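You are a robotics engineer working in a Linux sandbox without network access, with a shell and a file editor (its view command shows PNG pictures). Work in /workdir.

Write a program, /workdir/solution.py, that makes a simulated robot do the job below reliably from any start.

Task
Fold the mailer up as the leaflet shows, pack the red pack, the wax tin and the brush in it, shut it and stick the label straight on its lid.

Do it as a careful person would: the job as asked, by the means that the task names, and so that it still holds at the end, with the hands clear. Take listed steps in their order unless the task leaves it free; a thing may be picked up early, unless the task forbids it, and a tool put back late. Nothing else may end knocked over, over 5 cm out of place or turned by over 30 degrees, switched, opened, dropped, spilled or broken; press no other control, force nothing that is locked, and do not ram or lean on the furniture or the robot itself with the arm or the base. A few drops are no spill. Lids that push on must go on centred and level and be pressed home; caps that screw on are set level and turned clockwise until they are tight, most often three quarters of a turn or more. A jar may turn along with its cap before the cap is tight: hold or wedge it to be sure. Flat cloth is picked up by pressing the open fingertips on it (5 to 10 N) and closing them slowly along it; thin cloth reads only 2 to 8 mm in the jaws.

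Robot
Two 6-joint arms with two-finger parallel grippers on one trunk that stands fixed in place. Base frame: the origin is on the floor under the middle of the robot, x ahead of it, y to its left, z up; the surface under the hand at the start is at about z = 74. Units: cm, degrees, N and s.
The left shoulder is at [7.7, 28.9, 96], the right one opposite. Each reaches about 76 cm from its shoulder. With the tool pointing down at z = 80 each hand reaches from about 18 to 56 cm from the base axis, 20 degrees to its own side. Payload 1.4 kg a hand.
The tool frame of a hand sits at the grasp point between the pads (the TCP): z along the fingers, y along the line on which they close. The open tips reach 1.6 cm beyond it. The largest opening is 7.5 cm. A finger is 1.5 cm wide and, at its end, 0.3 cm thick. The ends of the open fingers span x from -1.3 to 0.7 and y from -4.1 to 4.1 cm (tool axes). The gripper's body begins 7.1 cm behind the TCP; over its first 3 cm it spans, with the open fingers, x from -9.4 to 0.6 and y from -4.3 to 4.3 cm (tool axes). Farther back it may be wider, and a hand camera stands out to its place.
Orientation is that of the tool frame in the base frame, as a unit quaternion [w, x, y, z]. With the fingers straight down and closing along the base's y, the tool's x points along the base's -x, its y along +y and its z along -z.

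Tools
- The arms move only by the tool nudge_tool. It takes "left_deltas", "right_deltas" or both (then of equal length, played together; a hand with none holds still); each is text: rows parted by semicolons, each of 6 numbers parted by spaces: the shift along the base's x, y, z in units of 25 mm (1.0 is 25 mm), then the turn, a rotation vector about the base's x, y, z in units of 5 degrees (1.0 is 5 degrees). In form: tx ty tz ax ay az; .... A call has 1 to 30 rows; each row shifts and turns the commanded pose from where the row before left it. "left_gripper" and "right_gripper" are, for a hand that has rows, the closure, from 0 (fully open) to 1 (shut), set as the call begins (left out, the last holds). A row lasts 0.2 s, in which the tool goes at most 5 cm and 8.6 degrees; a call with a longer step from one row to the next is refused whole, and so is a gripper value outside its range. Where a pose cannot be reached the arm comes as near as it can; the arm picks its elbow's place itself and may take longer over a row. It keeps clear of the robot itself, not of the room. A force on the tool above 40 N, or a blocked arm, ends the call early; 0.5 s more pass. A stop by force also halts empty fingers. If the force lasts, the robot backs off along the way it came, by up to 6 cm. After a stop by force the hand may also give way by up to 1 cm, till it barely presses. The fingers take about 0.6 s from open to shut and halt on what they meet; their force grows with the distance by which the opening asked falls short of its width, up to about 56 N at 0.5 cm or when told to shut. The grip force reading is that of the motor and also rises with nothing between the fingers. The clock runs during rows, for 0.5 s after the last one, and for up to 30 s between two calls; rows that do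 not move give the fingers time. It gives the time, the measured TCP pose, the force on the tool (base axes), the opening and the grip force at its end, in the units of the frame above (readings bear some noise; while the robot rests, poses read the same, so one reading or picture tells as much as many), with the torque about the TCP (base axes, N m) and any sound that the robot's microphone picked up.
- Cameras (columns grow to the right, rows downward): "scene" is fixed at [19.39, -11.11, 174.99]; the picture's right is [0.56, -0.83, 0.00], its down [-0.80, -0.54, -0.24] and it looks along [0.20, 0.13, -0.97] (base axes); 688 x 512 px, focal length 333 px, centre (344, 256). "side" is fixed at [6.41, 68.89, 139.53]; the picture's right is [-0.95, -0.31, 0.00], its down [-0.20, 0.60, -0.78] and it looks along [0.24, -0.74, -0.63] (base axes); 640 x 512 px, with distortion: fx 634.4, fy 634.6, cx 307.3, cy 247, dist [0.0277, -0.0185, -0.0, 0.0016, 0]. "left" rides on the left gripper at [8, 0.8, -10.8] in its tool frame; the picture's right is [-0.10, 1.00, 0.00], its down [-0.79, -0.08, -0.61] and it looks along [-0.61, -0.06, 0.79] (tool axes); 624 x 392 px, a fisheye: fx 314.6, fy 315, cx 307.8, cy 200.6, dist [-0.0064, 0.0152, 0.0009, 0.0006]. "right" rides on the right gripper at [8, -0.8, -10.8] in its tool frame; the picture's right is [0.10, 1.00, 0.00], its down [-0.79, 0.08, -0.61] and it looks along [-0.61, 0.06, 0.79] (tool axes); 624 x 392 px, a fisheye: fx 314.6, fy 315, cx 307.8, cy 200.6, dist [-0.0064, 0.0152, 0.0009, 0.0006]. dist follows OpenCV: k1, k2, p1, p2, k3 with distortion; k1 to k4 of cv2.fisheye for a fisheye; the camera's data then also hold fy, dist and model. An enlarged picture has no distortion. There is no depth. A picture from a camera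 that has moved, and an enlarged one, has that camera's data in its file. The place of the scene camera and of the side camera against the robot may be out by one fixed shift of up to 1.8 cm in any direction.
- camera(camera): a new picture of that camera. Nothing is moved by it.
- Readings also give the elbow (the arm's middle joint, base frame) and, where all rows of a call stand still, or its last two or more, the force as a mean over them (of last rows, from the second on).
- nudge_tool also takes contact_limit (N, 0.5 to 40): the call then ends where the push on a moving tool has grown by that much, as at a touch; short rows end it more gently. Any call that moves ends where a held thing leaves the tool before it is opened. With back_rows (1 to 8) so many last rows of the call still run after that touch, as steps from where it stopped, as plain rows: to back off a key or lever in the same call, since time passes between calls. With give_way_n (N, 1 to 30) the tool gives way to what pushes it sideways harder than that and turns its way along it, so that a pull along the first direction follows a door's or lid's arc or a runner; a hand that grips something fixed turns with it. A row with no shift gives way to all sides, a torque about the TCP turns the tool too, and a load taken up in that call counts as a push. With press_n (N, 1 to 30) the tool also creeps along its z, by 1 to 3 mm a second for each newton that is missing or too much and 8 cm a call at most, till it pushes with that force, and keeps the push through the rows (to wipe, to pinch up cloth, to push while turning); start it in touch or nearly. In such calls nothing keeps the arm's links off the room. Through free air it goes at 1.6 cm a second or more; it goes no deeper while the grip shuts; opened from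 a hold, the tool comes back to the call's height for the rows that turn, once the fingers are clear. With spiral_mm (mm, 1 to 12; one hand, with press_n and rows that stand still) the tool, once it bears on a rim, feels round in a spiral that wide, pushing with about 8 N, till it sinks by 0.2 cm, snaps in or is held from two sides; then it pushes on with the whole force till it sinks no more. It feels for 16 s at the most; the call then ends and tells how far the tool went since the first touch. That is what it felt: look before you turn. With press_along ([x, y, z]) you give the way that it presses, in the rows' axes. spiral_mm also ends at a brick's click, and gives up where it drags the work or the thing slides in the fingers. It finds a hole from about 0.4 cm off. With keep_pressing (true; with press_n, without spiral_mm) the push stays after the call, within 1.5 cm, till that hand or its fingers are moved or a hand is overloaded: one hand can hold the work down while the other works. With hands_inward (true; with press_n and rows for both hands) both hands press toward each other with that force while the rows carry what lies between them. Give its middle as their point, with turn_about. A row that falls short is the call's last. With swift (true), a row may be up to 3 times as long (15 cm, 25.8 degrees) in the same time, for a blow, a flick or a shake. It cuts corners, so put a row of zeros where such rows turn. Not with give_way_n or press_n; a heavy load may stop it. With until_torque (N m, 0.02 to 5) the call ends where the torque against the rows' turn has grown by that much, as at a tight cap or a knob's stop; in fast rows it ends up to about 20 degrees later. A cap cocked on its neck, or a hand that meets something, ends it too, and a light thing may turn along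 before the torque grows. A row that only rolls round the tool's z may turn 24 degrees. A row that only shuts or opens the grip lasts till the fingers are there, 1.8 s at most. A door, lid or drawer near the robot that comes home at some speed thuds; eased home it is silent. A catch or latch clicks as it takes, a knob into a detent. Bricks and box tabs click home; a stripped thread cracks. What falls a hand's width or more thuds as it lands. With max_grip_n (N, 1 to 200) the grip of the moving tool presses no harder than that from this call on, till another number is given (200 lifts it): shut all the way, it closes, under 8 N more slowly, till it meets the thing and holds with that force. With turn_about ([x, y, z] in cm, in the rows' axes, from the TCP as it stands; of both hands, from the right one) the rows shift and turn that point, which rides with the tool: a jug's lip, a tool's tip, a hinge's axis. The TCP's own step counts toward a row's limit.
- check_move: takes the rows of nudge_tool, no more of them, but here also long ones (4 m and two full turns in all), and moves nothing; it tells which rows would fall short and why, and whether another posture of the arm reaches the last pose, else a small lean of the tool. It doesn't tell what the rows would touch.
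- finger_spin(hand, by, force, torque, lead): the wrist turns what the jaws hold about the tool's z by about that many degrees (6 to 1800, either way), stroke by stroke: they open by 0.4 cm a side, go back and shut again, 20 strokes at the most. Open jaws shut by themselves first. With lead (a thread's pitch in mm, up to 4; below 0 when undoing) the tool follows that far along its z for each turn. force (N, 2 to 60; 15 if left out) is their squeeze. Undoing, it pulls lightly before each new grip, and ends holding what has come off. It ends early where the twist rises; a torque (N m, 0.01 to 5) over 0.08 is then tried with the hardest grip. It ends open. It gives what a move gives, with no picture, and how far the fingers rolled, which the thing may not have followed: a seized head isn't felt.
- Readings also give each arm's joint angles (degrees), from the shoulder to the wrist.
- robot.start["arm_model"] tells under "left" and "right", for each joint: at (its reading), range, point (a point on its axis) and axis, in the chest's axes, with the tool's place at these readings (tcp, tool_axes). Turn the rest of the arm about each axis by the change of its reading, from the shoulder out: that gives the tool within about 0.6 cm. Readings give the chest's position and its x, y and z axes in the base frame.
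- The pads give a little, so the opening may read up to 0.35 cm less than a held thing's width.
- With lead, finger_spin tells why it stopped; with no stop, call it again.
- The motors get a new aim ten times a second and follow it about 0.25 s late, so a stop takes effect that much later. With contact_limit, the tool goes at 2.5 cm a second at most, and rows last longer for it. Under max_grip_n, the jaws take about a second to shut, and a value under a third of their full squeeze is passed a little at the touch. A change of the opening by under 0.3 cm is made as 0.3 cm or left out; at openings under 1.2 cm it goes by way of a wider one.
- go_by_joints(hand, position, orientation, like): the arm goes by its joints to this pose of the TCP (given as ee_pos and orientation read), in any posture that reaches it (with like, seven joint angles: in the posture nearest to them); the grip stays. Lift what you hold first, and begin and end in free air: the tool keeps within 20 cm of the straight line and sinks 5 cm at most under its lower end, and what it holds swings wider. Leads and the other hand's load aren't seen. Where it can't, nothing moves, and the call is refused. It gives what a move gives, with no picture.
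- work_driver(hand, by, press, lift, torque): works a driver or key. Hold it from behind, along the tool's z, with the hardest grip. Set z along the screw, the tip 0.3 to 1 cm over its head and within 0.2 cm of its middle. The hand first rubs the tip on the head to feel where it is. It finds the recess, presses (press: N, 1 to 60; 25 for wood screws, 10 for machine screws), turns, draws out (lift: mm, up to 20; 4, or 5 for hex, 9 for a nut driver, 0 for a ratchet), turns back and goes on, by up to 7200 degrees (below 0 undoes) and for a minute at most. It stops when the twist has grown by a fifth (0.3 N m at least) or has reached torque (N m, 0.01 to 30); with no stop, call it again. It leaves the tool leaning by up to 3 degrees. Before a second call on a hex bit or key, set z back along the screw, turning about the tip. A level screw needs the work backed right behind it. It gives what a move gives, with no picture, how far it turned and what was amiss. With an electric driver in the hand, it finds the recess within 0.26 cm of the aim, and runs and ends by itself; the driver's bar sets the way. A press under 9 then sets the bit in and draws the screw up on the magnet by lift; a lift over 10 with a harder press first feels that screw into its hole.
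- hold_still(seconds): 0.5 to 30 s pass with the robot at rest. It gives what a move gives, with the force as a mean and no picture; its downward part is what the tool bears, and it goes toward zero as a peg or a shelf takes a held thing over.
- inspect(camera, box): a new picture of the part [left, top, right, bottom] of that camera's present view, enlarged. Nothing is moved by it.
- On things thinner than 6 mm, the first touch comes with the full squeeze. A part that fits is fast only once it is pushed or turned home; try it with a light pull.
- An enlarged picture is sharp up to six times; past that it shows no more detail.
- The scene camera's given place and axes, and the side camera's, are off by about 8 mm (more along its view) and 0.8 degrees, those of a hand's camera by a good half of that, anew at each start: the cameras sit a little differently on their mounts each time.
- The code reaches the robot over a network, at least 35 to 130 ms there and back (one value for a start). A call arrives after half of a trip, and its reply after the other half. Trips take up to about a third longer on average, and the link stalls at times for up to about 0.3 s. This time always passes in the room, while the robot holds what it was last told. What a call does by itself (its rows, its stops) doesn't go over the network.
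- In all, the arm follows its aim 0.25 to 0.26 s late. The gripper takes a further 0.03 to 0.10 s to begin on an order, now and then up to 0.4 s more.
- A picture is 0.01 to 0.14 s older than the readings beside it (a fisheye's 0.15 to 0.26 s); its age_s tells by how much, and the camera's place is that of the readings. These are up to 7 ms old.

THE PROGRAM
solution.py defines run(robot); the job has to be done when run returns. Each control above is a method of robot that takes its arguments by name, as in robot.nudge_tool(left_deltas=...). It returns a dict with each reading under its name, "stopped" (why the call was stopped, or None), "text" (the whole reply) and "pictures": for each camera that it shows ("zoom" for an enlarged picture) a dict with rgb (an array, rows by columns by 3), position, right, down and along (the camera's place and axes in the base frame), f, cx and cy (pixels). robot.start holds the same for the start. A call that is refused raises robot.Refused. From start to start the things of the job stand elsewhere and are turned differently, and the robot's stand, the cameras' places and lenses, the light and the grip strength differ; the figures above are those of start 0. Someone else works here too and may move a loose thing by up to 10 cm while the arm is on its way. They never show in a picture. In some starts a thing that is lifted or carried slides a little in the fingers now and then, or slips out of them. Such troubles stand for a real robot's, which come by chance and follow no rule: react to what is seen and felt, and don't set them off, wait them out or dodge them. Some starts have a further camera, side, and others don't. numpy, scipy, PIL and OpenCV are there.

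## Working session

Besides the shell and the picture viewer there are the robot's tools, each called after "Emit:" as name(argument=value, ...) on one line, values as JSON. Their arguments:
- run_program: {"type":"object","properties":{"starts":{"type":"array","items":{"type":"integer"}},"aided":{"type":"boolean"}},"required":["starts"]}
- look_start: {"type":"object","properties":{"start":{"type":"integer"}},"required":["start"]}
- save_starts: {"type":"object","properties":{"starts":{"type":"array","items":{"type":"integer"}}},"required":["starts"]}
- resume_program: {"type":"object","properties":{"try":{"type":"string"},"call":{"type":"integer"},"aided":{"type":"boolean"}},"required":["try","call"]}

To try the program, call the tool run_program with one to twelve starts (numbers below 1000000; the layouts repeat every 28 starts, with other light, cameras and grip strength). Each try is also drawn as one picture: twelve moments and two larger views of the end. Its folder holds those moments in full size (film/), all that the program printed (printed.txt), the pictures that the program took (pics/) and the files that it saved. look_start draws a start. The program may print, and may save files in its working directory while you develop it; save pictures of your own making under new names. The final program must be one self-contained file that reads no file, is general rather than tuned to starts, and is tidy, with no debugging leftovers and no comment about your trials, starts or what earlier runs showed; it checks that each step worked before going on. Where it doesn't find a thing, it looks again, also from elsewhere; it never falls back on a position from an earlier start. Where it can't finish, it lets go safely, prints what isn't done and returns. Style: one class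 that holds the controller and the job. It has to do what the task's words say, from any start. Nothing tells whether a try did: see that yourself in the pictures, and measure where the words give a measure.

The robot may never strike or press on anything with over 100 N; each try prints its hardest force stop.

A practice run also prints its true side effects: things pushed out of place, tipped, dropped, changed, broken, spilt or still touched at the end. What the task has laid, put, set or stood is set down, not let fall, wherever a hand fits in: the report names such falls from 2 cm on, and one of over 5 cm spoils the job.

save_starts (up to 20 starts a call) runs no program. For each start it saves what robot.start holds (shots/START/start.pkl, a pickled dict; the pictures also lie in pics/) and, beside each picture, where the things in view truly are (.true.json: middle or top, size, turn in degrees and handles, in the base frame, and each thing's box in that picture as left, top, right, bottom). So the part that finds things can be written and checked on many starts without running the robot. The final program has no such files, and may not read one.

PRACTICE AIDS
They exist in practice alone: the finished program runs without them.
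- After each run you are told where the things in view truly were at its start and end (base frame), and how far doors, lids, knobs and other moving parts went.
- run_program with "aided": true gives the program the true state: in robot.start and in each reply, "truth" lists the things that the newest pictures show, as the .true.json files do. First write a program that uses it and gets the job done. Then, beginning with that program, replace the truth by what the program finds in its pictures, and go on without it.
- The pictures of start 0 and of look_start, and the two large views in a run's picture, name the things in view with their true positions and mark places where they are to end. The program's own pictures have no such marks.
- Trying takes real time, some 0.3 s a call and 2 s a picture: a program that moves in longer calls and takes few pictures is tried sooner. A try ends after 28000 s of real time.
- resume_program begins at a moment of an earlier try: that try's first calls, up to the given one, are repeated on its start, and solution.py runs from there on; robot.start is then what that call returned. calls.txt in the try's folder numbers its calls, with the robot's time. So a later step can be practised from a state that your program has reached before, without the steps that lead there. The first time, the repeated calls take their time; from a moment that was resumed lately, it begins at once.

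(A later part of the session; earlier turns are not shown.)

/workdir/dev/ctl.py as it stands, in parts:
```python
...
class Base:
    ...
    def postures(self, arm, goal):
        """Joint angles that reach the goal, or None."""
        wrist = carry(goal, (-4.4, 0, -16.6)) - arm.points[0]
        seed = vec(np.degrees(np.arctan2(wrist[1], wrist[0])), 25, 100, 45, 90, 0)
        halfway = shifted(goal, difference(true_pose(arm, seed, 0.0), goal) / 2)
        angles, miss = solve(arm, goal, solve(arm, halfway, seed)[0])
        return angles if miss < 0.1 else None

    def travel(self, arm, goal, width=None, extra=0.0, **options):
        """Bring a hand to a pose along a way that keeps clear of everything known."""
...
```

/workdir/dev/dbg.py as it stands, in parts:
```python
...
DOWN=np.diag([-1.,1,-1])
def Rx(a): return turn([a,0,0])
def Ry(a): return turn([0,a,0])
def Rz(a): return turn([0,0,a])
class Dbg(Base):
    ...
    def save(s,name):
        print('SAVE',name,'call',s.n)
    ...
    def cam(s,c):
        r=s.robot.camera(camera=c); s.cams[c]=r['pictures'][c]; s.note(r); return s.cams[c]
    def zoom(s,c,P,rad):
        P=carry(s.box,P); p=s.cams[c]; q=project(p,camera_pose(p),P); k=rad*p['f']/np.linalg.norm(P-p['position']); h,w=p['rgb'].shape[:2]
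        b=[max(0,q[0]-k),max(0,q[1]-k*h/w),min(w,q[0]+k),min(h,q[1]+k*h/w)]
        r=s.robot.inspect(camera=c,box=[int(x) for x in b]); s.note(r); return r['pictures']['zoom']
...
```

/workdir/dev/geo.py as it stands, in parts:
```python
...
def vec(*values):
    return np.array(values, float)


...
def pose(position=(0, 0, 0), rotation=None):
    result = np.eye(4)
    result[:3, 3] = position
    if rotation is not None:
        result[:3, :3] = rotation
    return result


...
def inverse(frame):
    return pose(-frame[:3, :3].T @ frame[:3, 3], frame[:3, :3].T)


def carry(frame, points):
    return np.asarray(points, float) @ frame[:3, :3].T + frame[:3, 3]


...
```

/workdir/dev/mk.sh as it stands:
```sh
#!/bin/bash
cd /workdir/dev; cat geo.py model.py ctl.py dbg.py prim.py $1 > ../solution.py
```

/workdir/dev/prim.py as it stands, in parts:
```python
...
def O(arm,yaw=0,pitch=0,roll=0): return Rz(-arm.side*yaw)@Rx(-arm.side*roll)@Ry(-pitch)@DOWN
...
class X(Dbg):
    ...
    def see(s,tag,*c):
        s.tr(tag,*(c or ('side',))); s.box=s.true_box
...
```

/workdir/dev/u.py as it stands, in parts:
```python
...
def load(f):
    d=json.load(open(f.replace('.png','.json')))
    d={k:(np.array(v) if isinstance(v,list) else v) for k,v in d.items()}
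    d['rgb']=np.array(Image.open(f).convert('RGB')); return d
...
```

```bash
cd /workdir; cat dev/dbg.py dev/prim.py; cat dev/e1.py
```

```text
import pickle, glob
np.set_printoptions(precision=2,suppress=True,linewidth=200)
DOWN=np.diag([-1.,1,-1])
def Rx(a): return turn([a,0,0])
def Ry(a): return turn([0,a,0])
def Rz(a): return turn([0,0,a])
class Dbg(Base):
    told={}
    def __init__(s,robot,resume=None):
        Base.__init__(s,robot); s.n=0; s.cams=dict(robot.start.get('pictures',{})); s.things={}
        class W:
            def __getattr__(w,k):
                f=getattr(robot,k)
                if k in('start','Refused'): return f
                def g(**a):
                    s.n+=1; r=f(**a)
                    for l in r['text'].split('\n'):
                        if re.search('sound|heard|click|thud|micro|crack',l): print('SOUND',s.n,l[:100])
                    return r
                return g
        s.robot=W()
        if resume:
            f=open(glob.glob('/workdir/runs/%s*/states.pkl'%resume[0])[0],'rb')
            while f.peek(1):
                d=pickle.load(f)
                if d['n']<=resume[1]: last=d
            s.__dict__.update(last); s.n=resume[1]; s.left,s.right=s.arms.values(); s.take(robot.start)
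            for a in s.arms.values(): a.__dict__.setdefault('trim',np.zeros(6))
        else:
            C=pickle.load(open('/workdir/dev/calib.pkl','rb'))
            for h,a in s.arms.items(): a.errors=C.get((tuple(robot.start['left_ee_pos']),h),a.errors)
            s.note(robot.start); s.take(robot.start)
    def save(s,name):
        print('SAVE',name,'call',s.n)
    def send(s,*a,**k):
        try: Base.send(s,*a,**k)
        finally:
            with open('states.pkl','ab') as f: pickle.dump({k:v for k,v in s.__dict__.items() if k not in('robot','cams','reply')},f)
    def note(s,r):
        s.fresh={t['name']:t for t in r.get('truth') or []}; s.things.update(s.fresh)
        m=s.things.get('mailer')
        if m: s.true_box=pose([*m['centre'][:2],TABLE],Rz(m['yaw']+90))
    def T(s,p,R,tip=(0,0,1.6)): return s.box@pose(np.array(p,float)-R@np.array(tip,float),R)
    def show(s,tag,hs=HANDS,tip=(0,0,1.6)):
        for h in hs:
            a=s.arms[h]; d=difference(s.where(a),s.aimed(a))
            print(tag,h[0],carry(inverse(s.box)@s.where(a),tip),'e',d[:3],'F',s.reply[h+'_force'],a.width)
    def cam(s,c):
        r=s.robot.camera(camera=c); s.cams[c]=r['pictures'][c]; s.note(r); return s.cams[c]
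    def zoom(s,c,P,rad):
        P=carry(s.box,P); p=s.cams[c]; q=project(p,camera_pose(p),P); k=rad*p['f']/np.linalg.norm(P-p['position']); h,w=p['rgb'].shape[:2]
        b=[max(0,q[0]-k),max(0,q[1]-k*h/w),min(w,q[0]+k),min(h,q[1]+k*h/w)]
        r=s.robot.inspect(camera=c,box=[int(x) for x in b]); s.note(r); return r['pictures']['zoom']
    def tr(s,tag,*cams):
        F={}
        for c in cams: s.cam(c); F.update(s.fresh)
        m=F.get('mailer')
        print(tag,s.n,*(['(%.1f %.1f %.1f y%d t%d)'%(*m['centre'][:2],m['centre'][2]-74,m['yaw']+90,m['tilt'])] if m else []),*[''.join(w[0] for w in n.split()[1:]).upper()+'=%.0f'%x['now'] for n,x in sorted(F.items()) if abs(x.get('now',0)-s.told.get(n,0))>1.4 and not s.told.update({n:x['now']})])

def run(robot):
    try: go(robot)
    except Exception as e:
        import traceback; print('TROUBLE',repr(e)[:200],[(f.name,f.lineno) for f in traceback.extract_tb(e.__traceback__)[1:4]],traceback.extract_tb(e.__traceback__)[1].line[:90])
TIP=(-.25,0,1.55)
def O(arm,yaw=0,pitch=0,roll=0): return Rz(-arm.side*yaw)@Rx(-arm.side*roll)@Ry(-pitch)@DOWN
def cs(a): return np.cos(np.radians(a)),np.sin(np.radians(a))
UP=vec(0,0,1)
class X(Dbg):
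    def P(s,p,R,tip=TIP): return s.T(p,R,tip)
    def obstacles(s,arm):
        o=s.left if arm is s.right else s.right; folds={n[7:]:t['now'] for n,t in s.things.items() if 'now' in t}
        A=[balls(block((15.5,13,10,7,4),np.arange(-42,42,2),(80.2,82.7,85.2)),2),balls(block(6,(-30,30),(88,92,96)),7.5),arm_balls(o,o.angles),hand_balls(s.where(o))]
        A+=[balls(carry(s.box@panel_frame(n,folds),panel_points(n)),.15) for n in PANELS]
        A+=[balls(block((-2,0,2),(-2,0,2),0)+s.things[n]['centre'],1.2) for n in ('red pack','wax tin','brush') if n in s.things]
        t=s.things.get('label feeder',dict(centre=(43.4,39.3,77.7),yaw=-87)); A+=[balls(carry(pose(t['centre'],Rz(t['yaw'])),block(*[np.linspace(-5,5,6)]*2,(-2,0,2.7))),1.2)]
        return np.vstack(A)
    def travel(s,*a,**k):
        for i in range(3):
            try: return Base.travel(s,*a,**k)
            except Trouble as e:
                print('RETRY',str(e)[-80:])
                if i==2: raise
    def jaws(s,arm,w,**k): s.move({arm.name:s.aimed(arm)},push={arm.name:arm.push},grip={arm.name:w},**{'rest':5,**k})
    def up(s,arm,dz=6):
        if arm.push.any(): s.go(arm,pose((0,0,.7))@s.aimed(arm),speed=3)
        s.go(arm,pose((0,0,dz))@s.aimed(arm))
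    def park(s,arm):
        s.up(arm,max(1,88-s.aimed(arm)[2,3])); s.go(arm,s.P((-4,arm.side*20,20),O(arm,60,35)),grip=0,max_grip_n=200)
    def see(s,tag,*c):
        s.tr(tag,*(c or ('side',))); s.box=s.true_box
    def hold(s,arm,p,R,h=9,F=16):
        s.go(arm,[s.P((*p,h),R),s.P((*p,1.5),R)],grip=0,max_grip_n=200); s.go(arm,s.P((*p,.5),R),push=(0,0,-F),speed=3)
    def ang(s,name,*cams):
        for c in cams or ('side','left','right','scene'):
            s.cam(c); t=s.fresh.get('mailer '+name)
            if t: return t['now']
    def pinch(s,arm,H,out,L,R,by=40,F=18,N=8):
        H,out=np.array(H,float),np.array(out,float); ax=np.cross(out,UP); w=min(7.5,L+1.6); k=-np.sign(R[:,1]@out)
        low=.5 if R[2,0]<-.03 else -.25
        ti,to=vec(low,k*w/2,1.6),vec(low,-k*w/2,1.6); mid=H+out*(L/2+.1)
        P=lambda z,t,tip:s.P(mid-out*k*tip[1]+UP*z,turn(-ax*t)@R,tip)
        Z=lambda tip:carry(inverse(s.box)@s.where(arm),tip)
        s.go(arm,[P(4,7,to),P(.6,7,to)],grip=w,max_grip_n=200,within=.25)
        s.go(arm,P(-.2,7,to),push=-UP*6,speed=3); zo=Z(to)[2]
        s.go(arm,P(.1,-1,ti),push=-UP*6,speed=3); zi=Z(ti)[2]
        t=np.degrees((zi-zo)/L)+.3
        s.go(arm,P(zi-.1,t,ti),push=-UP*F,speed=3)
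        s.jaws(arm,L-1.5,max_grip_n=N,rest=6); o='pinch zo %.2f zi %.2f w%.2f'%(zo,zi,arm.width)
        G=s.aimed(arm); Q=carry(G,(low,k*arm.width/2,1.6))
        s.go(arm,[about(Q,s.box[:3,:3]@ax*a)@G for a in np.linspace(0,by,int(by/7)+2)[1:]],push=(0,0,-F),speed=12,rest=0)
        ok=arm.width>L-1.3; s.tr(o+' w%.2f'%arm.width,arm.name)
        s.jaws(arm,7.5,max_grip_n=200); s.up(arm,2); s.go(arm,P(6,0,to)); return ok
    def go(s,arm,path,speed=12,push=None,grip=None,**k):
        w=arm.width if grip is None else grip; obs={'plate':block((16.5,13,9,5),np.arange(-42,42,1.5),(79.2,81,83,85,86.2))}
        for n in ('red pack','wax tin','brush'):
            if n in s.things: obs[n]=block((-2,0,2),(-2,0,2),.9)+s.things[n]['centre']
        for T in path if isinstance(path,list) else [path]:
            c={n:clearance(arm.side,T,w,p) for n,p in obs.items()}; c['table']=hand_corners(arm.side,T,w,4)[:,2].min()-TABLE
            bad={n:round(v,1) for n,v in c.items() if v<.4}
            if bad: print('NEAR',s.n,arm.name,bad); break
        if max(solve(arm,T,arm.aim)[0][2] for T in (path if isinstance(path,list) else [path]))>142: print('TIGHT',s.n)
        s.move({arm.name:path},speed=speed,push=None if push is None else {arm.name:s.box[:3,:3]@np.array(push,float)},grip=None if grip is None else {arm.name:grip},**k)
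    def lever(s,arm,H,out,L,R,a0,by=55,F=14,N=8,steps=5):
        H,out=np.array(H,float),np.array(out,float); ax=np.cross(out,UP); k=-np.sign(R[:,1]@out)
        low=.5 if R[2,0]<-.03 else -.25; x=max(L*cs(a0)[0]+.7-7.5,-L-.3)
        P=lambda z,t,w:s.P(H+out*x+UP*z,turn(ax*t)@R,(low,k*w/2,1.6))
        s.go(arm,[P(L*cs(a0)[1]+2,0,7.5),P(L*cs(a0)[1]+.8,0,7.5)],grip=7.5,max_grip_n=200,within=.25)
        s.go(arm,P(.8,0,7.5),speed=6,rest=0); s.go(arm,P(.1,0,7.5),push=-UP*F,speed=3)
        q=arm.aim
        for top in range(20,by+1,3):
            q,m=solve(arm,P(.1,top+4,3),q)
            if m>.1: break
        s.jaws(arm,6.3,max_grip_n=N); o='lever %d w %.1f'%(top,arm.width)
        for t in np.linspace(0,top,steps+1)[1:]:
            s.go(arm,P(.1,t,arm.width-.7),grip=max(0,arm.width-1.5),push=-UP*F,rest=0); o+=' %.1f'%arm.width
        s.tr(o,arm.name); w=arm.width
        s.go(arm,P(.5,top,w)); s.go(arm,P(.8,top,5),grip=5,max_grip_n=200); s.go(arm,[P(3,top/2,7.5),P(L+2,0,7.5)],grip=7.5)
    def slide(s,arm,x,y,yaw,at=(2,0),h=9):
        R=O(arm,40,20); s.go(arm,[s.P((*at,h),R),s.P((*at,1.5),R)],grip=7.5,max_grip_n=200); s.go(arm,s.P((*at,.45),R),push=-UP*8,speed=3)
        s.box=pose((x,y,TABLE),Rz(yaw)); s.go(arm,s.P((*at,.45),R),push=-UP*8,speed=5); s.up(arm,h)
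    def grip_fold(s,arm,H,out,R,r=4,by=60,hold=8):
        H,out=np.array(H,float),np.array(out,float); ax=np.cross(out,UP)
        P=lambda t,z=r,x=0:s.box@about(H,ax*t)@inverse(s.box)@s.P(H+UP*z+out*x,R)
        s.go(arm,[P(0,8.5,1),P(0,r,1)],grip=6,max_grip_n=200,within=.25); s.go(arm,P(0),grip=0,max_grip_n=25,rest=5)
        q=arm.aim
        for top in range(20,by+1,2):
            q,m=solve(arm,P(top+3),q)
            if m>.1: break
        path=[P(t) for t in np.linspace(0,top,6)]
        s.go(arm,path,speed=5,push=-UP*3); s.robot.hold_still(seconds=hold); s.tr('grip_fold %d w%.2f'%(top,arm.width),arm.name)
        s.go(arm,path[::-1],speed=8); s.jaws(arm,4,max_grip_n=200); s.go(arm,P(0,8.5))
    def hold_front(s,arm,v=4.5,t=-12):
        P=lambda z:s.box@about(vec(-5.65,0,.15),(0,t,0))@inverse(s.box)@s.P((-5.65,arm.side*v,z),O(arm,90,35))
        s.go(arm,P(9),grip=4,max_grip_n=200,within=.25); s.go(arm,P(3.2)); s.jaws(arm,0,max_grip_n=30); s.go(arm,P(3.2),push=-UP*3)
    def let_go(s,arm,w=3.5,h=8):
        s.go(arm,s.where(arm)); s.jaws(arm,w,max_grip_n=200); s.up(arm,h)
    def air_ear(s,arm):
        sd=arm.side; R=O(arm,90,40); w=4.6; tip=(-1,np.sign(R[0,1])*w/2,1.55); P=lambda u,v,z=2.6:s.P((u,sd*v,z),R,tip)
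        s.go(arm,[P(-8.5,11.8,10),P(-8.5,11.8)],grip=w,max_grip_n=200,within=.3)
        s.go(arm,[P(-5,11.8),P(-3.2,11.2),P(-2.7,9.5),P(-3,7.8),P(-3.3,6.9)],speed=5); s.tr('ear swept',arm.name)
        s.jaws(arm,0,max_grip_n=20); s.tr('ear pinched %.2f'%arm.width,arm.name)
        s.jaws(arm,w,max_grip_n=200); s.go(arm,[P(-2.9,9),P(-2.9,11.2),P(-2.9,11.2,10)],speed=8)
    def raise_back(s,arm,t0,t1,p1,e0=80,e1=75,then=None):
        ear=arm.name+' back ear'; F=lambda t,e:panel_frame(ear,{'back wall':t,ear:e})
        G=inverse(F(t1,90))@inverse(s.box)@s.P(carry(F(t1,90),(8.4,arm.side*11.9,.15)),O(arm,0,p1))
        P=lambda t,e:s.box@F(t,e)@G
        s.go(arm,P(t0,e0)@pose((0,0,-5)),grip=4,within=.25,max_grip_n=200); s.go(arm,P(t0,e0),speed=6); s.jaws(arm,0); then and then()
        s.go(arm,[P(*a) for a in np.linspace((t0,e0),(t1,e1),7)[1:]],speed=4,push=-UP*3); s.tr('raised %.2f'%arm.width,'side','scene')
    def back_off(s,arm,w=3.5,d=5):
        s.go(arm,s.where(arm)); s.jaws(arm,w,max_grip_n=200); s.go(arm,s.aimed(arm)@pose((0,0,-d)))
    def roll_over(s,arm):
        sd=arm.side; cams=('side',arm.name)
        P=lambda v,z,roll,w=0,p=30:s.P((0,sd*v,z),O(arm,0,p,roll),(.3,sd*w/2,1.55))
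        o=s.left if sd<0 else s.right; G=s.aimed(o)
        s.go(arm,[P(24.5,8,42,0,10),P(24.5,1.2,42,0,10)],grip=0,within=.25)
        s.go(o,s.box@about(vec(0,-sd*10,0),(sd*9,0,0))@inverse(s.box)@G,speed=3); s.tr('tilted',*cams); print(s.things['mailer %s inner wall'%arm.name]['centre'])
        s.go(arm,[P(20.5,1.4,42,0,10),P(20.3,3.5,42,0,10)],speed=5); s.tr('under',*cams)
        s.go(o,G,push=-UP*8)
        s.go(arm,[P(18,7.3,42,0,12),P(14.5,9.9,38,0,25)],speed=5); s.tr('scooped',*cams)
        s.go(arm,[P(10,10.8,35),P(7,10,30),P(5.5,8,25)],speed=5); s.tr('pushed',*cams)
        s.go(arm,[P(8,11,30),P(13,13,35),P(19,14,35)]); s.tr('rest',*cams)
    def tuck_in(s,arm):
        sd=arm.side; cams=('side',arm.name); w=5
        P=lambda v,z,roll,w=0,p=32:s.P((0,sd*v,z),O(arm,0,p,roll),(.3,sd*w/2,1.55))
        s.go(arm,[P(20,11,35,w),P(19,6,35,w)],grip=w,within=.25)
        s.go(arm,[P(13.5,7.5,35,w),P(11.2,6.3,30,w),P(10.2,4.6,22,w)],speed=5); s.tr('over',*cams); s.see('',arm.name)
        s.go(arm,P(10,4.4,0,w),speed=5); s.tr('down',*cams)
        for w,z in ((4,3.4),(3,2.7),(2,2.2),(0,2)):
            s.go(arm,P(10,z,0,max(w,1)),speed=5,grip=w,max_grip_n=25,rest=4)
        s.tr('w%.2f'%arm.width,*cams)
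        for r in (12,-6,0):
            s.go(arm,P(10,2,r,1),speed=3,rest=4); s.tr('r%d w%.2f'%(r,arm.width),arm.name)
        s.jaws(arm,4,max_grip_n=200); s.tr('open',*cams)
    def flatten(s,arm,H,out,L,R):
        H,out=np.array(H,float),np.array(out,float); r=L-1.4; P=lambda x,z:s.P(H+out*x+UP*(z+.75*abs(R[2,0])),R)
        s.go(arm,[P(3.2,L+2),P(3.2,r)],grip=0,within=.3)
        path=[P(r*cs(a)[0],.4+r*cs(a)[1]) for a in np.linspace(90,178,6)]
        s.go(arm,path,speed=5); s.go(arm,path[-1],push=-UP*8,rest=6); s.tr('flat',arm.name); s.go(arm,path[::-1]+[P(3,r),P(3,L+2)])
    def sweep(s,arm,H,out,L,R0,R1,a0=15,a1=175,w=0):
        H,out=np.array(H,float),np.array(out,float); mix=lambda t:turn(turn_of(R1@R0.T)*np.clip(t,0,1))@R0
        tip=vec(-.25,np.sign(R0[:,1]@out)*w/2,1.55); r=L-1.5; P=lambda x,z,R:s.P(H+out*x+UP*(z+.75*abs(R[2,0])+.3*abs(R[2,1])),R,tip)
        pts=[(L+1.2,.4),(L-.7,.5)]+[(L*cs(a)[0]-.8,L*cs(a)[1]-.5) for a in (20,35,50,65,78)]
        s.go(arm,[P(pts[0][0],L+2,R0),P(*pts[0],R0)],grip=w,within=.2)
        path=[P(*p,R0) for p in pts[1:]]+[P(-.6,r,mix(.5))]
        path+=[P(r*cs(a)[0],.5+r*cs(a)[1],R1) for a in np.linspace(110,a1,5)]
        s.go(arm,path,speed=5)
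        s.show('swept',[arm.name],tip); s.tr('swept',arm.name); s.go(arm,path[:-6:-1]+[P(3,r,R1),P(3,L+2,R1)])
    def fe(s,side): print(' FE BE',*[carry(inverse(s.true_box),s.things['mailer %s %s ear'%(side,n)]['centre']) for n in('front','back')])
    def both_ears(s,arm,p=30,u=.9):
        P=lambda u,z:s.P((u,arm.side*9.35,z),O(arm,0,p)); cams=('side',arm.name)
        s.go(arm,P(u-2,9),grip=3.5,max_grip_n=200,within=.25); s.go(arm,P(u,2.4),speed=6,within=.2)
        s.jaws(arm,0,max_grip_n=8,rest=8); s.tr('both %.2f'%arm.width,*cams); s.fe(arm.name)
        for z,F in((1.9,5),(1.4,8),(1.1,10)):
            s.go(arm,P(u,z),push=-UP*F,speed=3); s.tr('drag',*cams); s.fe(arm.name); s.show('',[arm.name])
        s.jaws(arm,0,max_grip_n=200)
    def urge(s,arm,T,most=16,**k):
        F=-arm.push[2]
        for _ in range(6):
            s.go(arm,T,push=-UP*F,speed=4,**k); short=s.where(arm)[2,3]-T[2,3]
            if abs(short)<.35 or (F>=most and short>0) or (F<=0 and short<0): break
            F=np.clip(F+np.clip(3*short,-5,3),0,most)
        return 'F%.0f e%.1f'%(F,short)
def need(b,name,lo):
    a=b.things['mailer '+name]['now']
    if a<lo: raise Trouble('%s %s'%(name,a))
def hold_top(b,arm):
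    P=lambda z:b.P((5.65,arm.side*4.5,z),O(arm,90,35))
    b.travel(arm,P(25),4,max_grip_n=200,within=.25); b.go(arm,P(19.8)); b.jaws(arm,0); b.go(arm,P(19.6),push=-UP*7,speed=3)
def wing(s,arm,p=55,keep=False):
    sd=arm.side; R=O(arm,90,p); w=5.4; tip=(-.5,np.sign(R[0,1])*w/2*-1,1.55); P=lambda u,v,z=11.8:s.P((u,sd*v,z),R,tip)
    s.travel(arm,P(8.5,12),w,max_grip_n=200,within=.3)
    s.go(arm,[P(4.5,12),P(2.1,11.3),P(1.5,9),P(2,7.2),P(2.9,6.3)],speed=5); s.tr('swept',arm.name,'side','scene')
    s.jaws(arm,0,max_grip_n=40); s.tr('pinched %.2f'%arm.width,arm.name,'side','scene')
    if keep: s.go(arm,s.aimed(arm),push=-UP*4); keep(); s.go(arm,s.aimed(arm))
    s.jaws(arm,w,max_grip_n=200); s.go(arm,[P(2.5,8.5),P(2.5,12)],speed=8); s.tr('rest',arm.name,'side','scene')
def tuck(s,arm,v=2):
    sd=arm.side; R=O(arm,90,35); w=7.5; tip=(-.2,np.sign(R[0,1])*w/2*-1,1.55); P=lambda u,z:s.P((u,sd*v,17.1+z),R,tip); cams=(arm.name,'side','scene')
    G=s.aimed(arm); A=lambda t:s.box@about(vec(5.65,0,17.1),(0,-t,0))@inverse(s.box)@G; q=arm.aim
    for top in range(20,81,3):
        q,m=solve(arm,A(top+3),q)
        if m>.1 or q[2]>138: break
    s.go(arm,[A(t) for t in np.linspace(0,top,8)],speed=6); s.tr('bent %d'%top,*cams)
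    s.go(arm,[A(t) for t in np.linspace(top,top/2,4)],speed=8); s.back_off(arm,3,5); s.tr('free',*cams); s.save('bent')
    Q=lambda a,r=3.4:P(5.65-r*cs(a)[1]+.5*cs(a)[0],r*cs(a)[0]+.6*cs(a)[1])
    s.travel(arm,P(5.3,5),w,max_grip_n=200,within=.3)
    for a in (40,65,90,115,135):
        m=s.guide(arm,[Q(a)]); s.tr('a%d %s %s'%(a,arm.push,m),*cams)
    s.go(arm,[P(2.3,0),P(2.5,5)],speed=8); s.tr('rest',*cams)
def shut(s,arm,other,th=114,d=3.3):
    cams=(arm.name,'side','scene'); R=O(arm,90,32); w=2*d*cs(th/2)[0]+.4; tip=(.3,-np.sign(R[0,1])*w/2,1.55)
    P=lambda t,e=th:s.P(carry(panel_frame('tuck flap',{'back wall':90,'lid':t,'tuck flap':e}),(22.6+d,arm.side*.5,0)),Ry(-max(0,t-33))@R,tip)
    s.travel(arm,P(0,5),w,within=.3)
    for e in (60,98):
        m=s.guide(arm,[P(0,e-20),P(0,e)]); s.tr('e%d %s %.1f'%(e,arm.push,m),*cams)
    s.back_off(other,5.4,7); s.see('alone',other.name,*cams); s.save('alone')
    s.guide(arm,[P(0)]); s.tr('roof',*cams)
    for t in (20,35,50,60,70):
        m=s.guide(arm,[P(t-7),P(t)]); s.tr('t%d %s %.1f'%(t,arm.push,m),*cams)
    s.save('in'); s.go(arm,s.where(arm)); s.jaws(arm,6); s.up(arm,5); s.see('free',*cams)
    need(s,'tuck flap',88)
    Q=lambda z:s.P((-2.5,0,z),O(arm,30,20))
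    s.travel(arm,Q(15),0); s.go(arm,Q(6.8),speed=4)
    for F in (4,10): s.go(arm,Q(6.6),push=-UP*F); s.tr('F%d'%F,*cams)
    s.up(arm,8); s.see('free',*cams)
def H(h,dip,psi,k): return Rz(h)@Ry(dip)@Rz(psi)@Rx(90*k)@Ry(-90)@DOWN
def go(robot):
    b=s=X(robot,('081',732)); L,R=b.left,b.right; b.see('','side','scene')
    t=b.things.pop('label'); F=pose(t['centre'],Rz(t['yaw']+90)); Rr=H(0,65,-10,-1)
    P=lambda x,z:F@pose(vec(x,0,z)-Rr@TIP,Rr)
    def look(tag):
        b.cam('left'); b.zoom('side',carry(inverse(b.box)@b.where(L),(0,0,3)),9); print(tag,b.n,L.width,b.reply['left_force'],{k:v for k,v in b.things.get('label',{}).items() if k not in('size','name','box')})
    b.travel(L,P(-3.6,3),4,within=.2); b.go(L,P(-3.2,-.8),speed=4); look('down')
    b.go(L,P(-2.7,0),speed=3,grip=0,max_grip_n=30,rest=6); look('shut'); b.save('pinched')
    b.go(L,P(-2.2,2),speed=3); look('up2')
    b.go(L,P(-.8,5),speed=3); look('up5')
    b.go(L,P(1,10),speed=3); look('up10'); b.save('lifted')
```

```bash
cd /workdir; cat dev/v.py dev/f.py dev/vis0.py dev/a2.py dev/a4.py; ls runs/083_start11 runs/083_start11/pics | head -60; cat runs/083_start11/printed.txt | tail -12
```

```text
#!/usr/bin/env python3
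# v.py [run] [pattern] [n] [scale] [from] [to] -> tmp/a.png
import sys,glob
from u import *
a=sys.argv[1:]+[None]*6
runs=sorted(glob.glob('/workdir/runs/*'),key=lambda r:int(r.split('/')[-1].split('_')[0]))
run=runs[-1] if a[0] in(None,'l') else [r for r in runs if int(r.split('/')[-1].split('_')[0])==int(a[0])][0]
fs=[f for f in sorted(glob.glob(run+'/pics/*.png')) if '/000_' not in f and any(k in f.split('/')[-1] for k in (a[1] or '_').split(','))]
fs=fs[int(a[4] or 0):int(a[5]) if a[5] else None]
print(run,[f.split('/')[-1][:-4] for f in fs])
ims=[]
for f in fs:
    im=np.array(Image.open(f).convert('RGB')); cv2.putText(im,f.split('/')[-1][:-4],(5,25),0,.9,(255,255,0),2); ims.append(im)
mont(ims,'/workdir/tmp/a.png',int(a[2] or 3),float(a[3] or 1))
#!/usr/bin/env python3
# f.py [run_prefix] : the two end views of a run -> tmp/a.png
import sys,glob
from PIL import Image
runs=sorted(glob.glob('/workdir/runs/%s*'%(sys.argv[1] if sys.argv[1:] else '')))
im=Image.open(runs[-1]+'/film.png'); im.crop((0,im.height-400,im.width,im.height)).save('/workdir/tmp/a.png')
from core0 import *
from scipy import ndimage as ndi
HALF=[(-10.9,0),(-11.15,.7),(-11.9,1.15),(-11.9,9.5),(-11.75,9.55),(-11.5,12.3),(-10.2,14.65),(-6.3,14.65),(-5.95,14.2),None,(-5.75,14.5),(-5.75,16.13),(-5.35,16.15),(-5.05,22.8),(-4.1,22.8),None,(-1.8,22.8),(1.8,22.8),None,(4.1,22.8),(5.05,22.8),(5.35,16.15),(5.75,16.13),(5.75,14.5),None,(5.95,14.2),(6.3,14.65),(10.2,14.65),(11.5,12.3),(11.7,10.5),None,(12.5,10.3),(13.4,11.7),(14.7,12.9),(16.6,14),(20.2,14),(21.9,8.7),(22.7,8.7),(22.7,8.15),(26,8.15),(27.1,7.85),(27.95,7.05),(28.3,5.9),(28.3,0)]
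def samples(half=HALF,step=.5):
    P=[];N=[];I=[]
    for i,(a,b) in enumerate(zip(half,half[1:])):
        if a is None or b is None: continue
        a,b=np.array(a,float),np.array(b,float); l=np.linalg.norm(b-a)
        if l<.6: continue
        n=max(1,int(l/step)); d=(b-a)/l
        for t in (np.arange(n)+.5)/n:
            for sg in (1,-1):
                p=a+(b-a)*t; P.append([p[0],p[1]*sg,.3]);N.append([-d[1],d[0]*sg,0]);I.append((i,t))
    return np.array(P),np.array(N),np.array(I)
def maps(rgb):
    f=cv2.GaussianBlur(rgb.astype(np.float32),(0,0),.8)+8
    r,g,b=f[...,0],f[...,1],f[...,2]
    w=np.log(r/b); v=f.max(2)
    return w,v,np.log(r*b/g/g)
def at(m,q): return ndi.map_coordinates(m,[q[...,1],q[...,0]],order=1,mode='constant',cval=0)
def moved(p,x):
    R=rv(x[3:]); d=dict(p); d['position']=p['position']+x[:3]
    for k in('right','down','along'): d[k]=R@p[k]
    return d
def fit(p,P,N,prior=(1.,4.)):
    w,v,g=maps(p['rgb'])
    ok=v>75
    grey=np.median(w[ok&(np.abs(w)<.22)]) if (ok&(np.abs(w)<.22)).any() else 0
    c=np.clip((w-grey)/.42,0,1)
    sm=np.where(ok&(np.abs(g)<.3),2*c-1,0).astype(np.float32)
    x=np.zeros(6)
    big=cv2.GaussianBlur(sm,(0,0),3)
    best=-1e9
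    for a in np.arange(-8,8.1,2):
        pp=moved(p,np.r_[0,0,0,p['along']*a])
        for i in np.arange(-8,8.1,1.3):
            for j in np.arange(-8,8.1,1.3):
                xx=np.r_[0,0,0,p['along']*a+p['right']*i+p['down']*j]; pp=moved(p,xx)
                s=(at(big,proj(pp,(P-N*.7)[::5]))-at(big,proj(pp,(P+N*.7)[::5]))).sum()
                if s>best: best,x=s,xx
    for rad in [16,12,8,6,4,3,3]:
        pp=moved(p,x); q=proj(pp,P); T=np.cross(N,[0,0,1]); t=proj(pp,P+T*.05)-q; t/=np.linalg.norm(t,axis=1)[:,None]
        n=t[:,::-1]*[1,-1]; n*=np.sign(((proj(pp,P+N*.05)-q)*n).sum(1))[:,None]
        ds=np.arange(-rad-4,rad+4.1,.5); pr=at(sm,q[:,None]+n[:,None]*ds[None,:,None])
        sc=np.minimum(pr[:,:-16]+pr[:,3:-13],-pr[:,16:]-pr[:,13:-3])+.5*(pr[:,6:-10]-pr[:,10:-6])
        k=sc.argmax(1); I=np.arange(len(k)); good=sc[I,k]>1.2
        win=pr[I[:,None],k[:,None]+np.arange(17)]; hi=win[:,:3].mean(1); lo=win[:,-3:].mean(1)
        d=ds[k]-.25+.5*((win-lo[:,None])/(hi-lo+1e-6)[:,None]).sum(1)
        J=np.stack([((proj(moved(p,x+e*.01),P)-q)*n).sum(1)/.01 for e in np.eye(6)],1)
        J,dd=J[good],d[good]; dx=np.zeros(6); Pm=np.diag(np.repeat(1/np.array(prior)**2,3))
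        for it in range(5):
            r=dd-J@dx; W=1/(1+(r/(rad/4))**2)/4
            Hs=(J.T*W)@J; dx=np.linalg.solve(Hs+Pm,(J.T*W)@dd-Pm@x)
        x=x+dx
    scale=((proj(pp,P+N*.05)-q)*n).sum(1)/.05
    return dict(x=x,good=good,res=dd-J@dx,H=Hs,scale=scale[good],q=(q+n*d[:,None])[good],n=n[good])
from vis0 import *
from u import mont
P0,N0,I0=samples(); out={}; ims=[]
for s in [3,11,12]:
    st,L=pickle.load(open(f'../runs/007_start{s}/log.pkl','rb'))
    T={t['name']:t for t in st['truth']}
    d=np.array(T['mailer left inner wall']['handles'][0])-T['mailer right inner wall']['handles'][0]
    M=Rz(np.degrees(np.arctan2(-d[0],d[1]))); c=A(*T['mailer']['centre'][:2],74)
    P=P0@M.T+c;N=N0@M.T; out[s]=[]
    for l in L:
        if 'pic' not in l: continue
        f=fit(l['pic'],P,N); f.update(l); f['pic']={k:v for k,v in l['pic'].items() if k!='rgb'}; f['P']=P[f['good']]; f['N']=N[f['good']]; out[s].append(f)
        if s==3 and len(out[s])%5==0: 
            print(s,l['h'][0],f['good'].sum(),'%.2f'%np.median(np.abs(f['res'])),f['x'],np.sqrt(np.diag(np.linalg.inv(f['H']+1e-4*np.eye(6)))))
            im=l['pic']['rgb'].copy()
            for q in proj(l['pic'],P): cv2.circle(im,tuple(q.round().astype(int)),1,(255,0,0))
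            for q in proj(moved(l['pic'],f['x']),P): cv2.circle(im,tuple(q.round().astype(int)),1,(0,255,0))
            ims.append(im)
mont(ims[:6],'../tmp/a.png',3); pickle.dump(out,open('fits.pkl','wb'))
from geo import *
import pickle
from scipy.optimize import least_squares
np.set_printoptions(precision=2,suppress=True,linewidth=200)
F=pickle.load(open('fits.pkl','rb')); out={}
for s in F:
    st=pickle.load(open(f'../shots/{s}/start.pkl','rb'))
    for h in HANDS:
        arm=make_arm(st,h); D=[]
        for f in F[s]:
            if f['h']!=h or f['good'].sum()<60 or np.median(np.abs(f['res']))>.5: continue
            T=read_pose(f['r'],h); q=np.array(f['r'][h+'_joint angles'])[JOINTS]
            tool,places,axes=chain(arm,q); J=np.c_[np.radians(np.cross(axes, tool[:3, 3] - places)), axes].T
            way=np.tanh(4*np.linalg.solve(J,difference(pose(*f['cmd']),T)))
            C=np.linalg.inv(f['H']+1e-4*np.eye(6))*.1+np.diag([.05]*3+[.1]*3)**2
            cam=camera_pose(f['pic'])
            D.append((q,way,inverse(T)@cam,shifted(cam,f['x']),np.linalg.cholesky(np.linalg.inv(C)).T))
        res=lambda e:np.r_[np.ravel([W@difference(true_pose(arm,q,way,e)@shifted(m,e[6:12]),c) for q,way,m,c,W in D]),(e-ERROR_MEAN)/ERROR_SPREAD]
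        r=least_squares(res,ERROR_MEAN,loss='soft_l1',f_scale=2); print(s,h,'%.0f'%r.cost,r.x)
        out[tuple(st['left_ee_pos']),h]=r.x
pickle.dump(out,open('calib.pkl','wb'))
runs/083_start11:
calls.txt
film
film.png
pics
printed.txt
solution.py
states.pkl

runs/083_start11/pics:
827_scene.json
827_scene.png
828_side.json
828_side.png
829_scene.json
829_scene.png
833_left.json
833_left.png
834_zoom.json
834_zoom.png
836_left.json
836_left.png
837_zoom.json
837_zoom.png
839_left.json
839_left.png
840_zoom.json
840_zoom.png
842_left.json
842_left.png
843_zoom.json
843_zoom.png
845_left.json
845_left.png
846_zoom.json
846_zoom.png
 734 BW=91 FW=89 LFE=90 LIW=98 LLW=97 LOW=90 LWT=81 L=90 RIW=98 ROW=90 RWT=82 TF=89
down 739 3.99 [-4.9, 1.0, 9.3] {'centre': [39.4, 39.2, 81.5], 'yaw': -87.0, 'tilt': 0, 'foot_top_z': [81.3, 81.6]}
shut 742 0.03 [-4.6, -0.6, 4.6] {'centre': [40.2, 39.3, 82.8], 'yaw': -87.0, 'tilt': 0, 'foot_top_z': [81.5, 84.1]}
SAVE pinched call 742
up2 745 0.03 [-1.2, 0.5, -2.2] {'centre': [40.7, 39.6, 83.1], 'yaw': -87.0, 'tilt': 10, 'foot_top_z': [81.5, 84.6]}
up5 748 0.03 [0.2, 0.8, -3.5] {'centre': [41.3, 39.4, 84.5], 'yaw': -87.0, 'tilt': 43, 'foot_top_z': [81.5, 87.5]}
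up10 751 0.03 [0.0, 0.9, -3.4] {'centre': [41.9, 39.5, 88.5], 'yaw': -87.0, 'tilt': 68, 'foot_top_z': [84.6, 92.5]}
SAVE lifted call 751
```

View /workdir/start0/pics/000_scene.png

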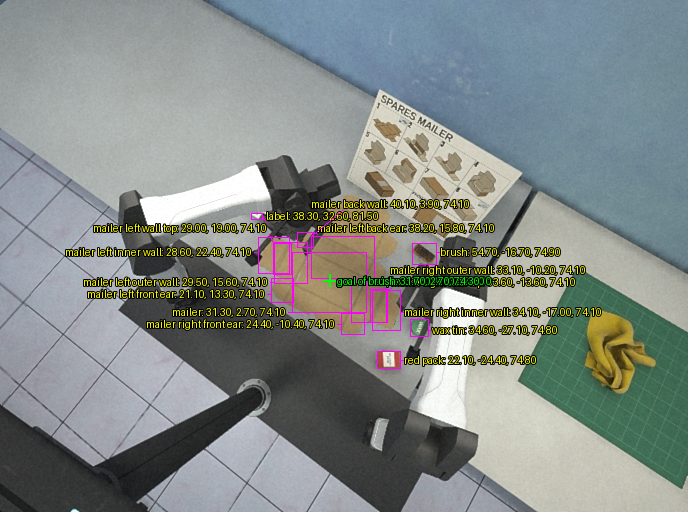

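```bash
cd /workdir/dev; python3 v.py 83 left,zoom 4 0.6
```

```text
/workdir/runs/083_start11 ['833_left', '834_zoom', '836_left', '837_zoom', '839_left', '840_zoom', '842_left', '843_zoom', '845_left', '846_zoom']
```

View /workdir/tmp/a.png

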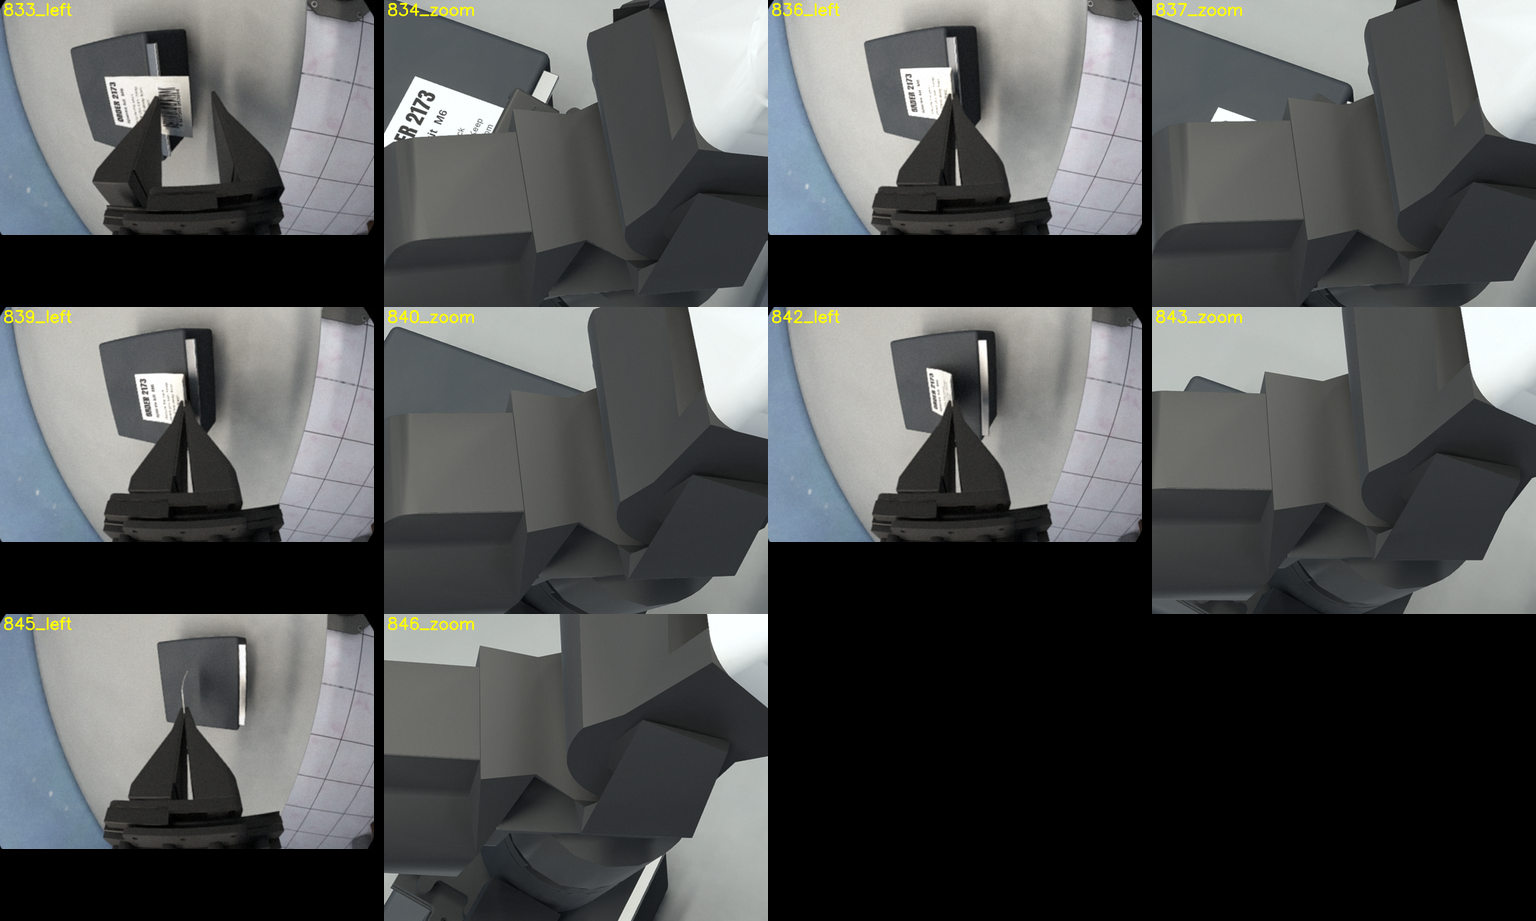

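```bash
cd /workdir/dev; cat > e1.py <<'E'
def H(h,dip,psi,k): return Rz(h)@Ry(dip)@Rz(psi)@Rx(90*k)@Ry(-90)@DOWN
def go(robot):
    b=s=X(robot,('083',751)); L,R=b.left,b.right; b.see('','side','scene')
    for dip in (20,30,40,50):
        print(dip,[b.postures(L,b.P((-1.5,0,7.2),H(0,dip,psi,-1))) for psi in (-10,)])
    P=lambda u,z,dip=40:b.P((u,0,6.6+z),H(0,dip,-10,-1))
    def look(tag):
        b.cam('left'); b.cam('right'); b.zoom('right',(0,0,8),8); t=b.things['label']; print(tag,b.n,L.width,b.reply['left_force'],carry(inverse(b.true_box),t['centre']),t['yaw']+90,t['tilt'],t['foot_top_z'])
    b.travel(R,b.P((0,-18,6),O(R,90,55)),7.5)
    b.travel(L,P(-.5,9),extra=6,within=.2); look('above')
    b.go(L,P(-.5,5),speed=4); look('5')
    b.go(L,P(-.8,3.5),speed=3); look('3.5')
    b.go(L,P(-1.2,2),speed=3); look('2')
    b.go(L,P(-1.5,.6),speed=3); look('.6'); b.save('down')
E
./mk.sh e1.py
```

```text
(no output)
```

Emit:
resume_program(try="083_start11", call=751, aided=true)

```text
start 11: the program ran to its end; ended at 1075 s after 3 calls; force stops 0; side effects: so label is still touched; so tin was dropped, not set down; wax tin was let fall 8 cm into its place; picture: runs/084_start11/film.png
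truly, at the start (base frame, cm): mailer middle [40.7, 4.3, 74.1], turned -89.0 degrees; red pack middle [36.5, -25.7, 74.8], turned -16.0 degrees; mailer inside top [41.1, 4.3, 74.3], turned -89.0 degrees; wax tin middle [55.3, -17.1, 74.8], turned 142.0 degrees; brush middle [45.2, -26.0, 74.9], turned 73.0 degrees; label middle [39.4, 39.2, 81.5], turned -87.0 degrees; mailer right inner wall middle [40.9, -15.6, 74.1], turned to 0.0 degrees (shut 90.0, open 0.0); mailer left front ear middle [31.9, 16.2, 74.1], turned to -0.0 degrees (shut 90.0, open 0.0); mailer front wall middle [31.9, 4.2, 74.1], turned to 0.0 degrees (shut 90.0, open 0.0); mailer right wall top middle [40.8, -12.2, 74.1], turned to 0.0 degrees (shut 90.0, open 0.0); mailer right outer wall middle [40.8, -8.7, 74.1], turned to -0.0 degrees (shut 90.0, open 0.0); mailer right front ear middle [32.1, -7.8, 74.1], turned to -0.0 degrees (shut 90.0, open 0.0); mailer left outer wall middle [40.5, 17.3, 74.1], turned to -0.0 degrees (shut 90.0, open 0.0); mailer left wall top middle [40.5, 20.8, 74.1], turned to 0.0 degrees (shut 90.0, open 0.0); mailer left inner wall middle [40.5, 24.2, 74.1], turned to 0.0 degrees (shut 90.0, open 0.0); mailer right back ear middle [49.5, -7.6, 74.1], turned to 0.0 degrees (shut 90.0, open 0.0)
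truly, at the end (base frame, cm): mailer middle [40.0, -2.8, 74.1], turned -87.0 degrees; label middle [41.9, 39.5, 88.6], turned -87.0 degrees; mailer right wall top middle [40.4, -12.3, 80.5], turned to 81.7 degrees (shut 90.0, open 0.0); mailer right outer wall middle [40.4, -12.6, 77.3], turned to 89.6 degrees (shut 90.0, open 0.0); mailer right inner wall middle [40.4, -11.9, 77.5], turned to 97.6 degrees (shut 90.0, open 0.0); label feeder middle [43.4, 39.3, 77.7], turned -87.0 degrees; mailer lid middle [40.0, -2.8, 80.3], turned to 90.4 degrees (shut 90.0, open 0.0); mailer back wall middle [45.5, -2.5, 77.3], turned to 91.1 degrees (shut 90.0, open 0.0); mailer tuck flap middle [34.6, -3.0, 77.3], turned to 89.2 degrees (shut 90.0, open 0.0); mailer front wall middle [34.3, -3.0, 77.3], turned to 89.2 degrees (shut 90.0, open 0.0); mailer left lid wing middle [39.6, 5.6, 78.0], turned to 97.0 degrees (shut 90.0, open 0.0); mailer left inner wall middle [39.5, 6.3, 77.5], turned to 98.3 degrees (shut 90.0, open 0.0); mailer left wall top middle [39.5, 6.7, 80.5], turned to 81.0 degrees (shut 90.0, open 0.0); mailer left front ear middle [36.3, 6.6, 77.2], turned to 89.5 degrees (shut 90.0, open 0.0); mailer left outer wall middle [39.5, 7.0, 77.3], turned to 89.6 degrees (shut 90.0, open 0.0); mailer leaflet middle [82.7, -7.5, 87.3], turned -111.0 degrees
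truly, parts that move: mailer right inner wall turns from 90 (shut) to 0 (open) degrees: 0 at the start, 0 to 97.6 on the way, 97.6 at the end; mailer left front ear turns from 90 (shut) to 0 (open) degrees: -0 at the start, -0 to 89.5 on the way, 89.5 at the end; mailer front wall turns from 90 (shut) to 0 (open) degrees: 0 at the start, 0 to 89.2 on the way, 89.2 at the end; mailer right wall top turns from 90 (shut) to 0 (open) degrees: 0 at the start, 0 to 81.7 on the way, 81.7 at the end; mailer right outer wall turns from 90 (shut) to 0 (open) degrees: -0 at the start, -0 to 89.6 on the way, 89.6 at the end; mailer right front ear turns from 90 (shut) to 0 (open) degrees: -0 at the start, -0 to -0 on the way, -0 at the end; mailer left outer wall turns from 90 (shut) to 0 (open) degrees: -0 at the start, -0 to 89.6 on the way, 89.6 at the end; mailer left wall top turns from 90 (shut) to 0 (open) degrees: 0 at the start, 0 to 81 on the way, 81 at the end
 753 BW=91 FW=89 LFE=90 LIW=98 LLW=97 LOW=90 LWT=81 L=90 RIW=98 ROW=90 RWT=82 TF=89
20 [None]
30 [None]
40 [None]
50 [None]
RETRY the left arm cannot reach [38. -3. 91.]
RETRY the left arm cannot reach [38. -3. 91.]
RETRY the left arm cannot reach [38. -3. 91.]
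TROUBLE Trouble('the left arm cannot reach [38. -3. 91.]') [('go', 743), ('travel', 548), ('travel', 424)] b.travel(L,P(-.5,9),extra=6,within=.2); look('above')
```

```bash
cd /workdir/dev; python3 v.py l left,zoom 4 0.55
```

```text
/workdir/runs/084_start11 ['847_zoom']
```

View /workdir/tmp/a.png

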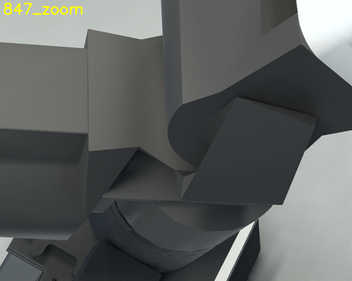

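```bash
cd /workdir/dev; cat > g3.py <<'E'
exec(open('geo.py').read()); exec(open('model.py').read()); exec(open('ctl.py').read()); exec(open('dbg.py').read())
st=pickle.load(open('../shots/11/start.pkl','rb'))
b=Base(SimpleNamespace(start=st)); L=b.left; print(L.limits.T)
def H(h,dip,psi,k): return Rz(h)@Ry(dip)@Rz(psi)@Rx(90*k)@Ry(-90)@DOWN
for pos,yaw in (((38,-3),0),((38,10),0),((42,15),0),((38,0),-25)):
  print(pos,yaw)
  for k in (1,-1):
    o=[]
    for psi in (-45,-30,-15,0,15,30,45):
        ok=[]
        for dip in range(10,91,10):
            R=H(yaw,dip,psi,k); q=[b.postures(L,pose(vec(*pos,z)-R@vec(0,0,1.55),R)) for z in (81,88)]
            if all(x is not None and x[2]<140 for x in q): ok.append(dip)
        o.append('%d:%s'%(psi,'%d-%d'%(min(ok),max(ok)) if ok else '-'))
    print(' ',k,*o)
E
python3 g3.py
```

```text
[[-144.  -84.    6.  -84.    6. -114.]
 [ 169.  114.  171.   84.  174.  114.]]
(38, -3) 0
  1 -45:50-90 -30:30-90 -15:10-90 0:10-80 15:10-70 30:- 45:-
  -1 -45:- -30:- -15:- 0:- 15:- 30:- 45:-
(38, 10) 0
  1 -45:80-90 -30:70-90 -15:60-90 0:40-90 15:10-90 30:10-80 45:-
  -1 -45:70-90 -30:80-90 -15:70-90 0:- 15:- 30:- 45:-
(42, 15) 0
  1 -45:70-90 -30:70-90 -15:60-90 0:50-90 15:20-90 30:10-80 45:10-60
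  -1 -45:60-90 -30:60-90 -15:70-90 0:60-90 15:90-90 30:- 45:-
(38, 0) -25
  1 -45:50-90 -30:50-90 -15:50-90 0:30-90 15:10-90 30:10-80 45:10-60
  -1 -45:20-90 -30:40-90 -15:50-90 0:50-90 15:40-90 30:- 45:-
```

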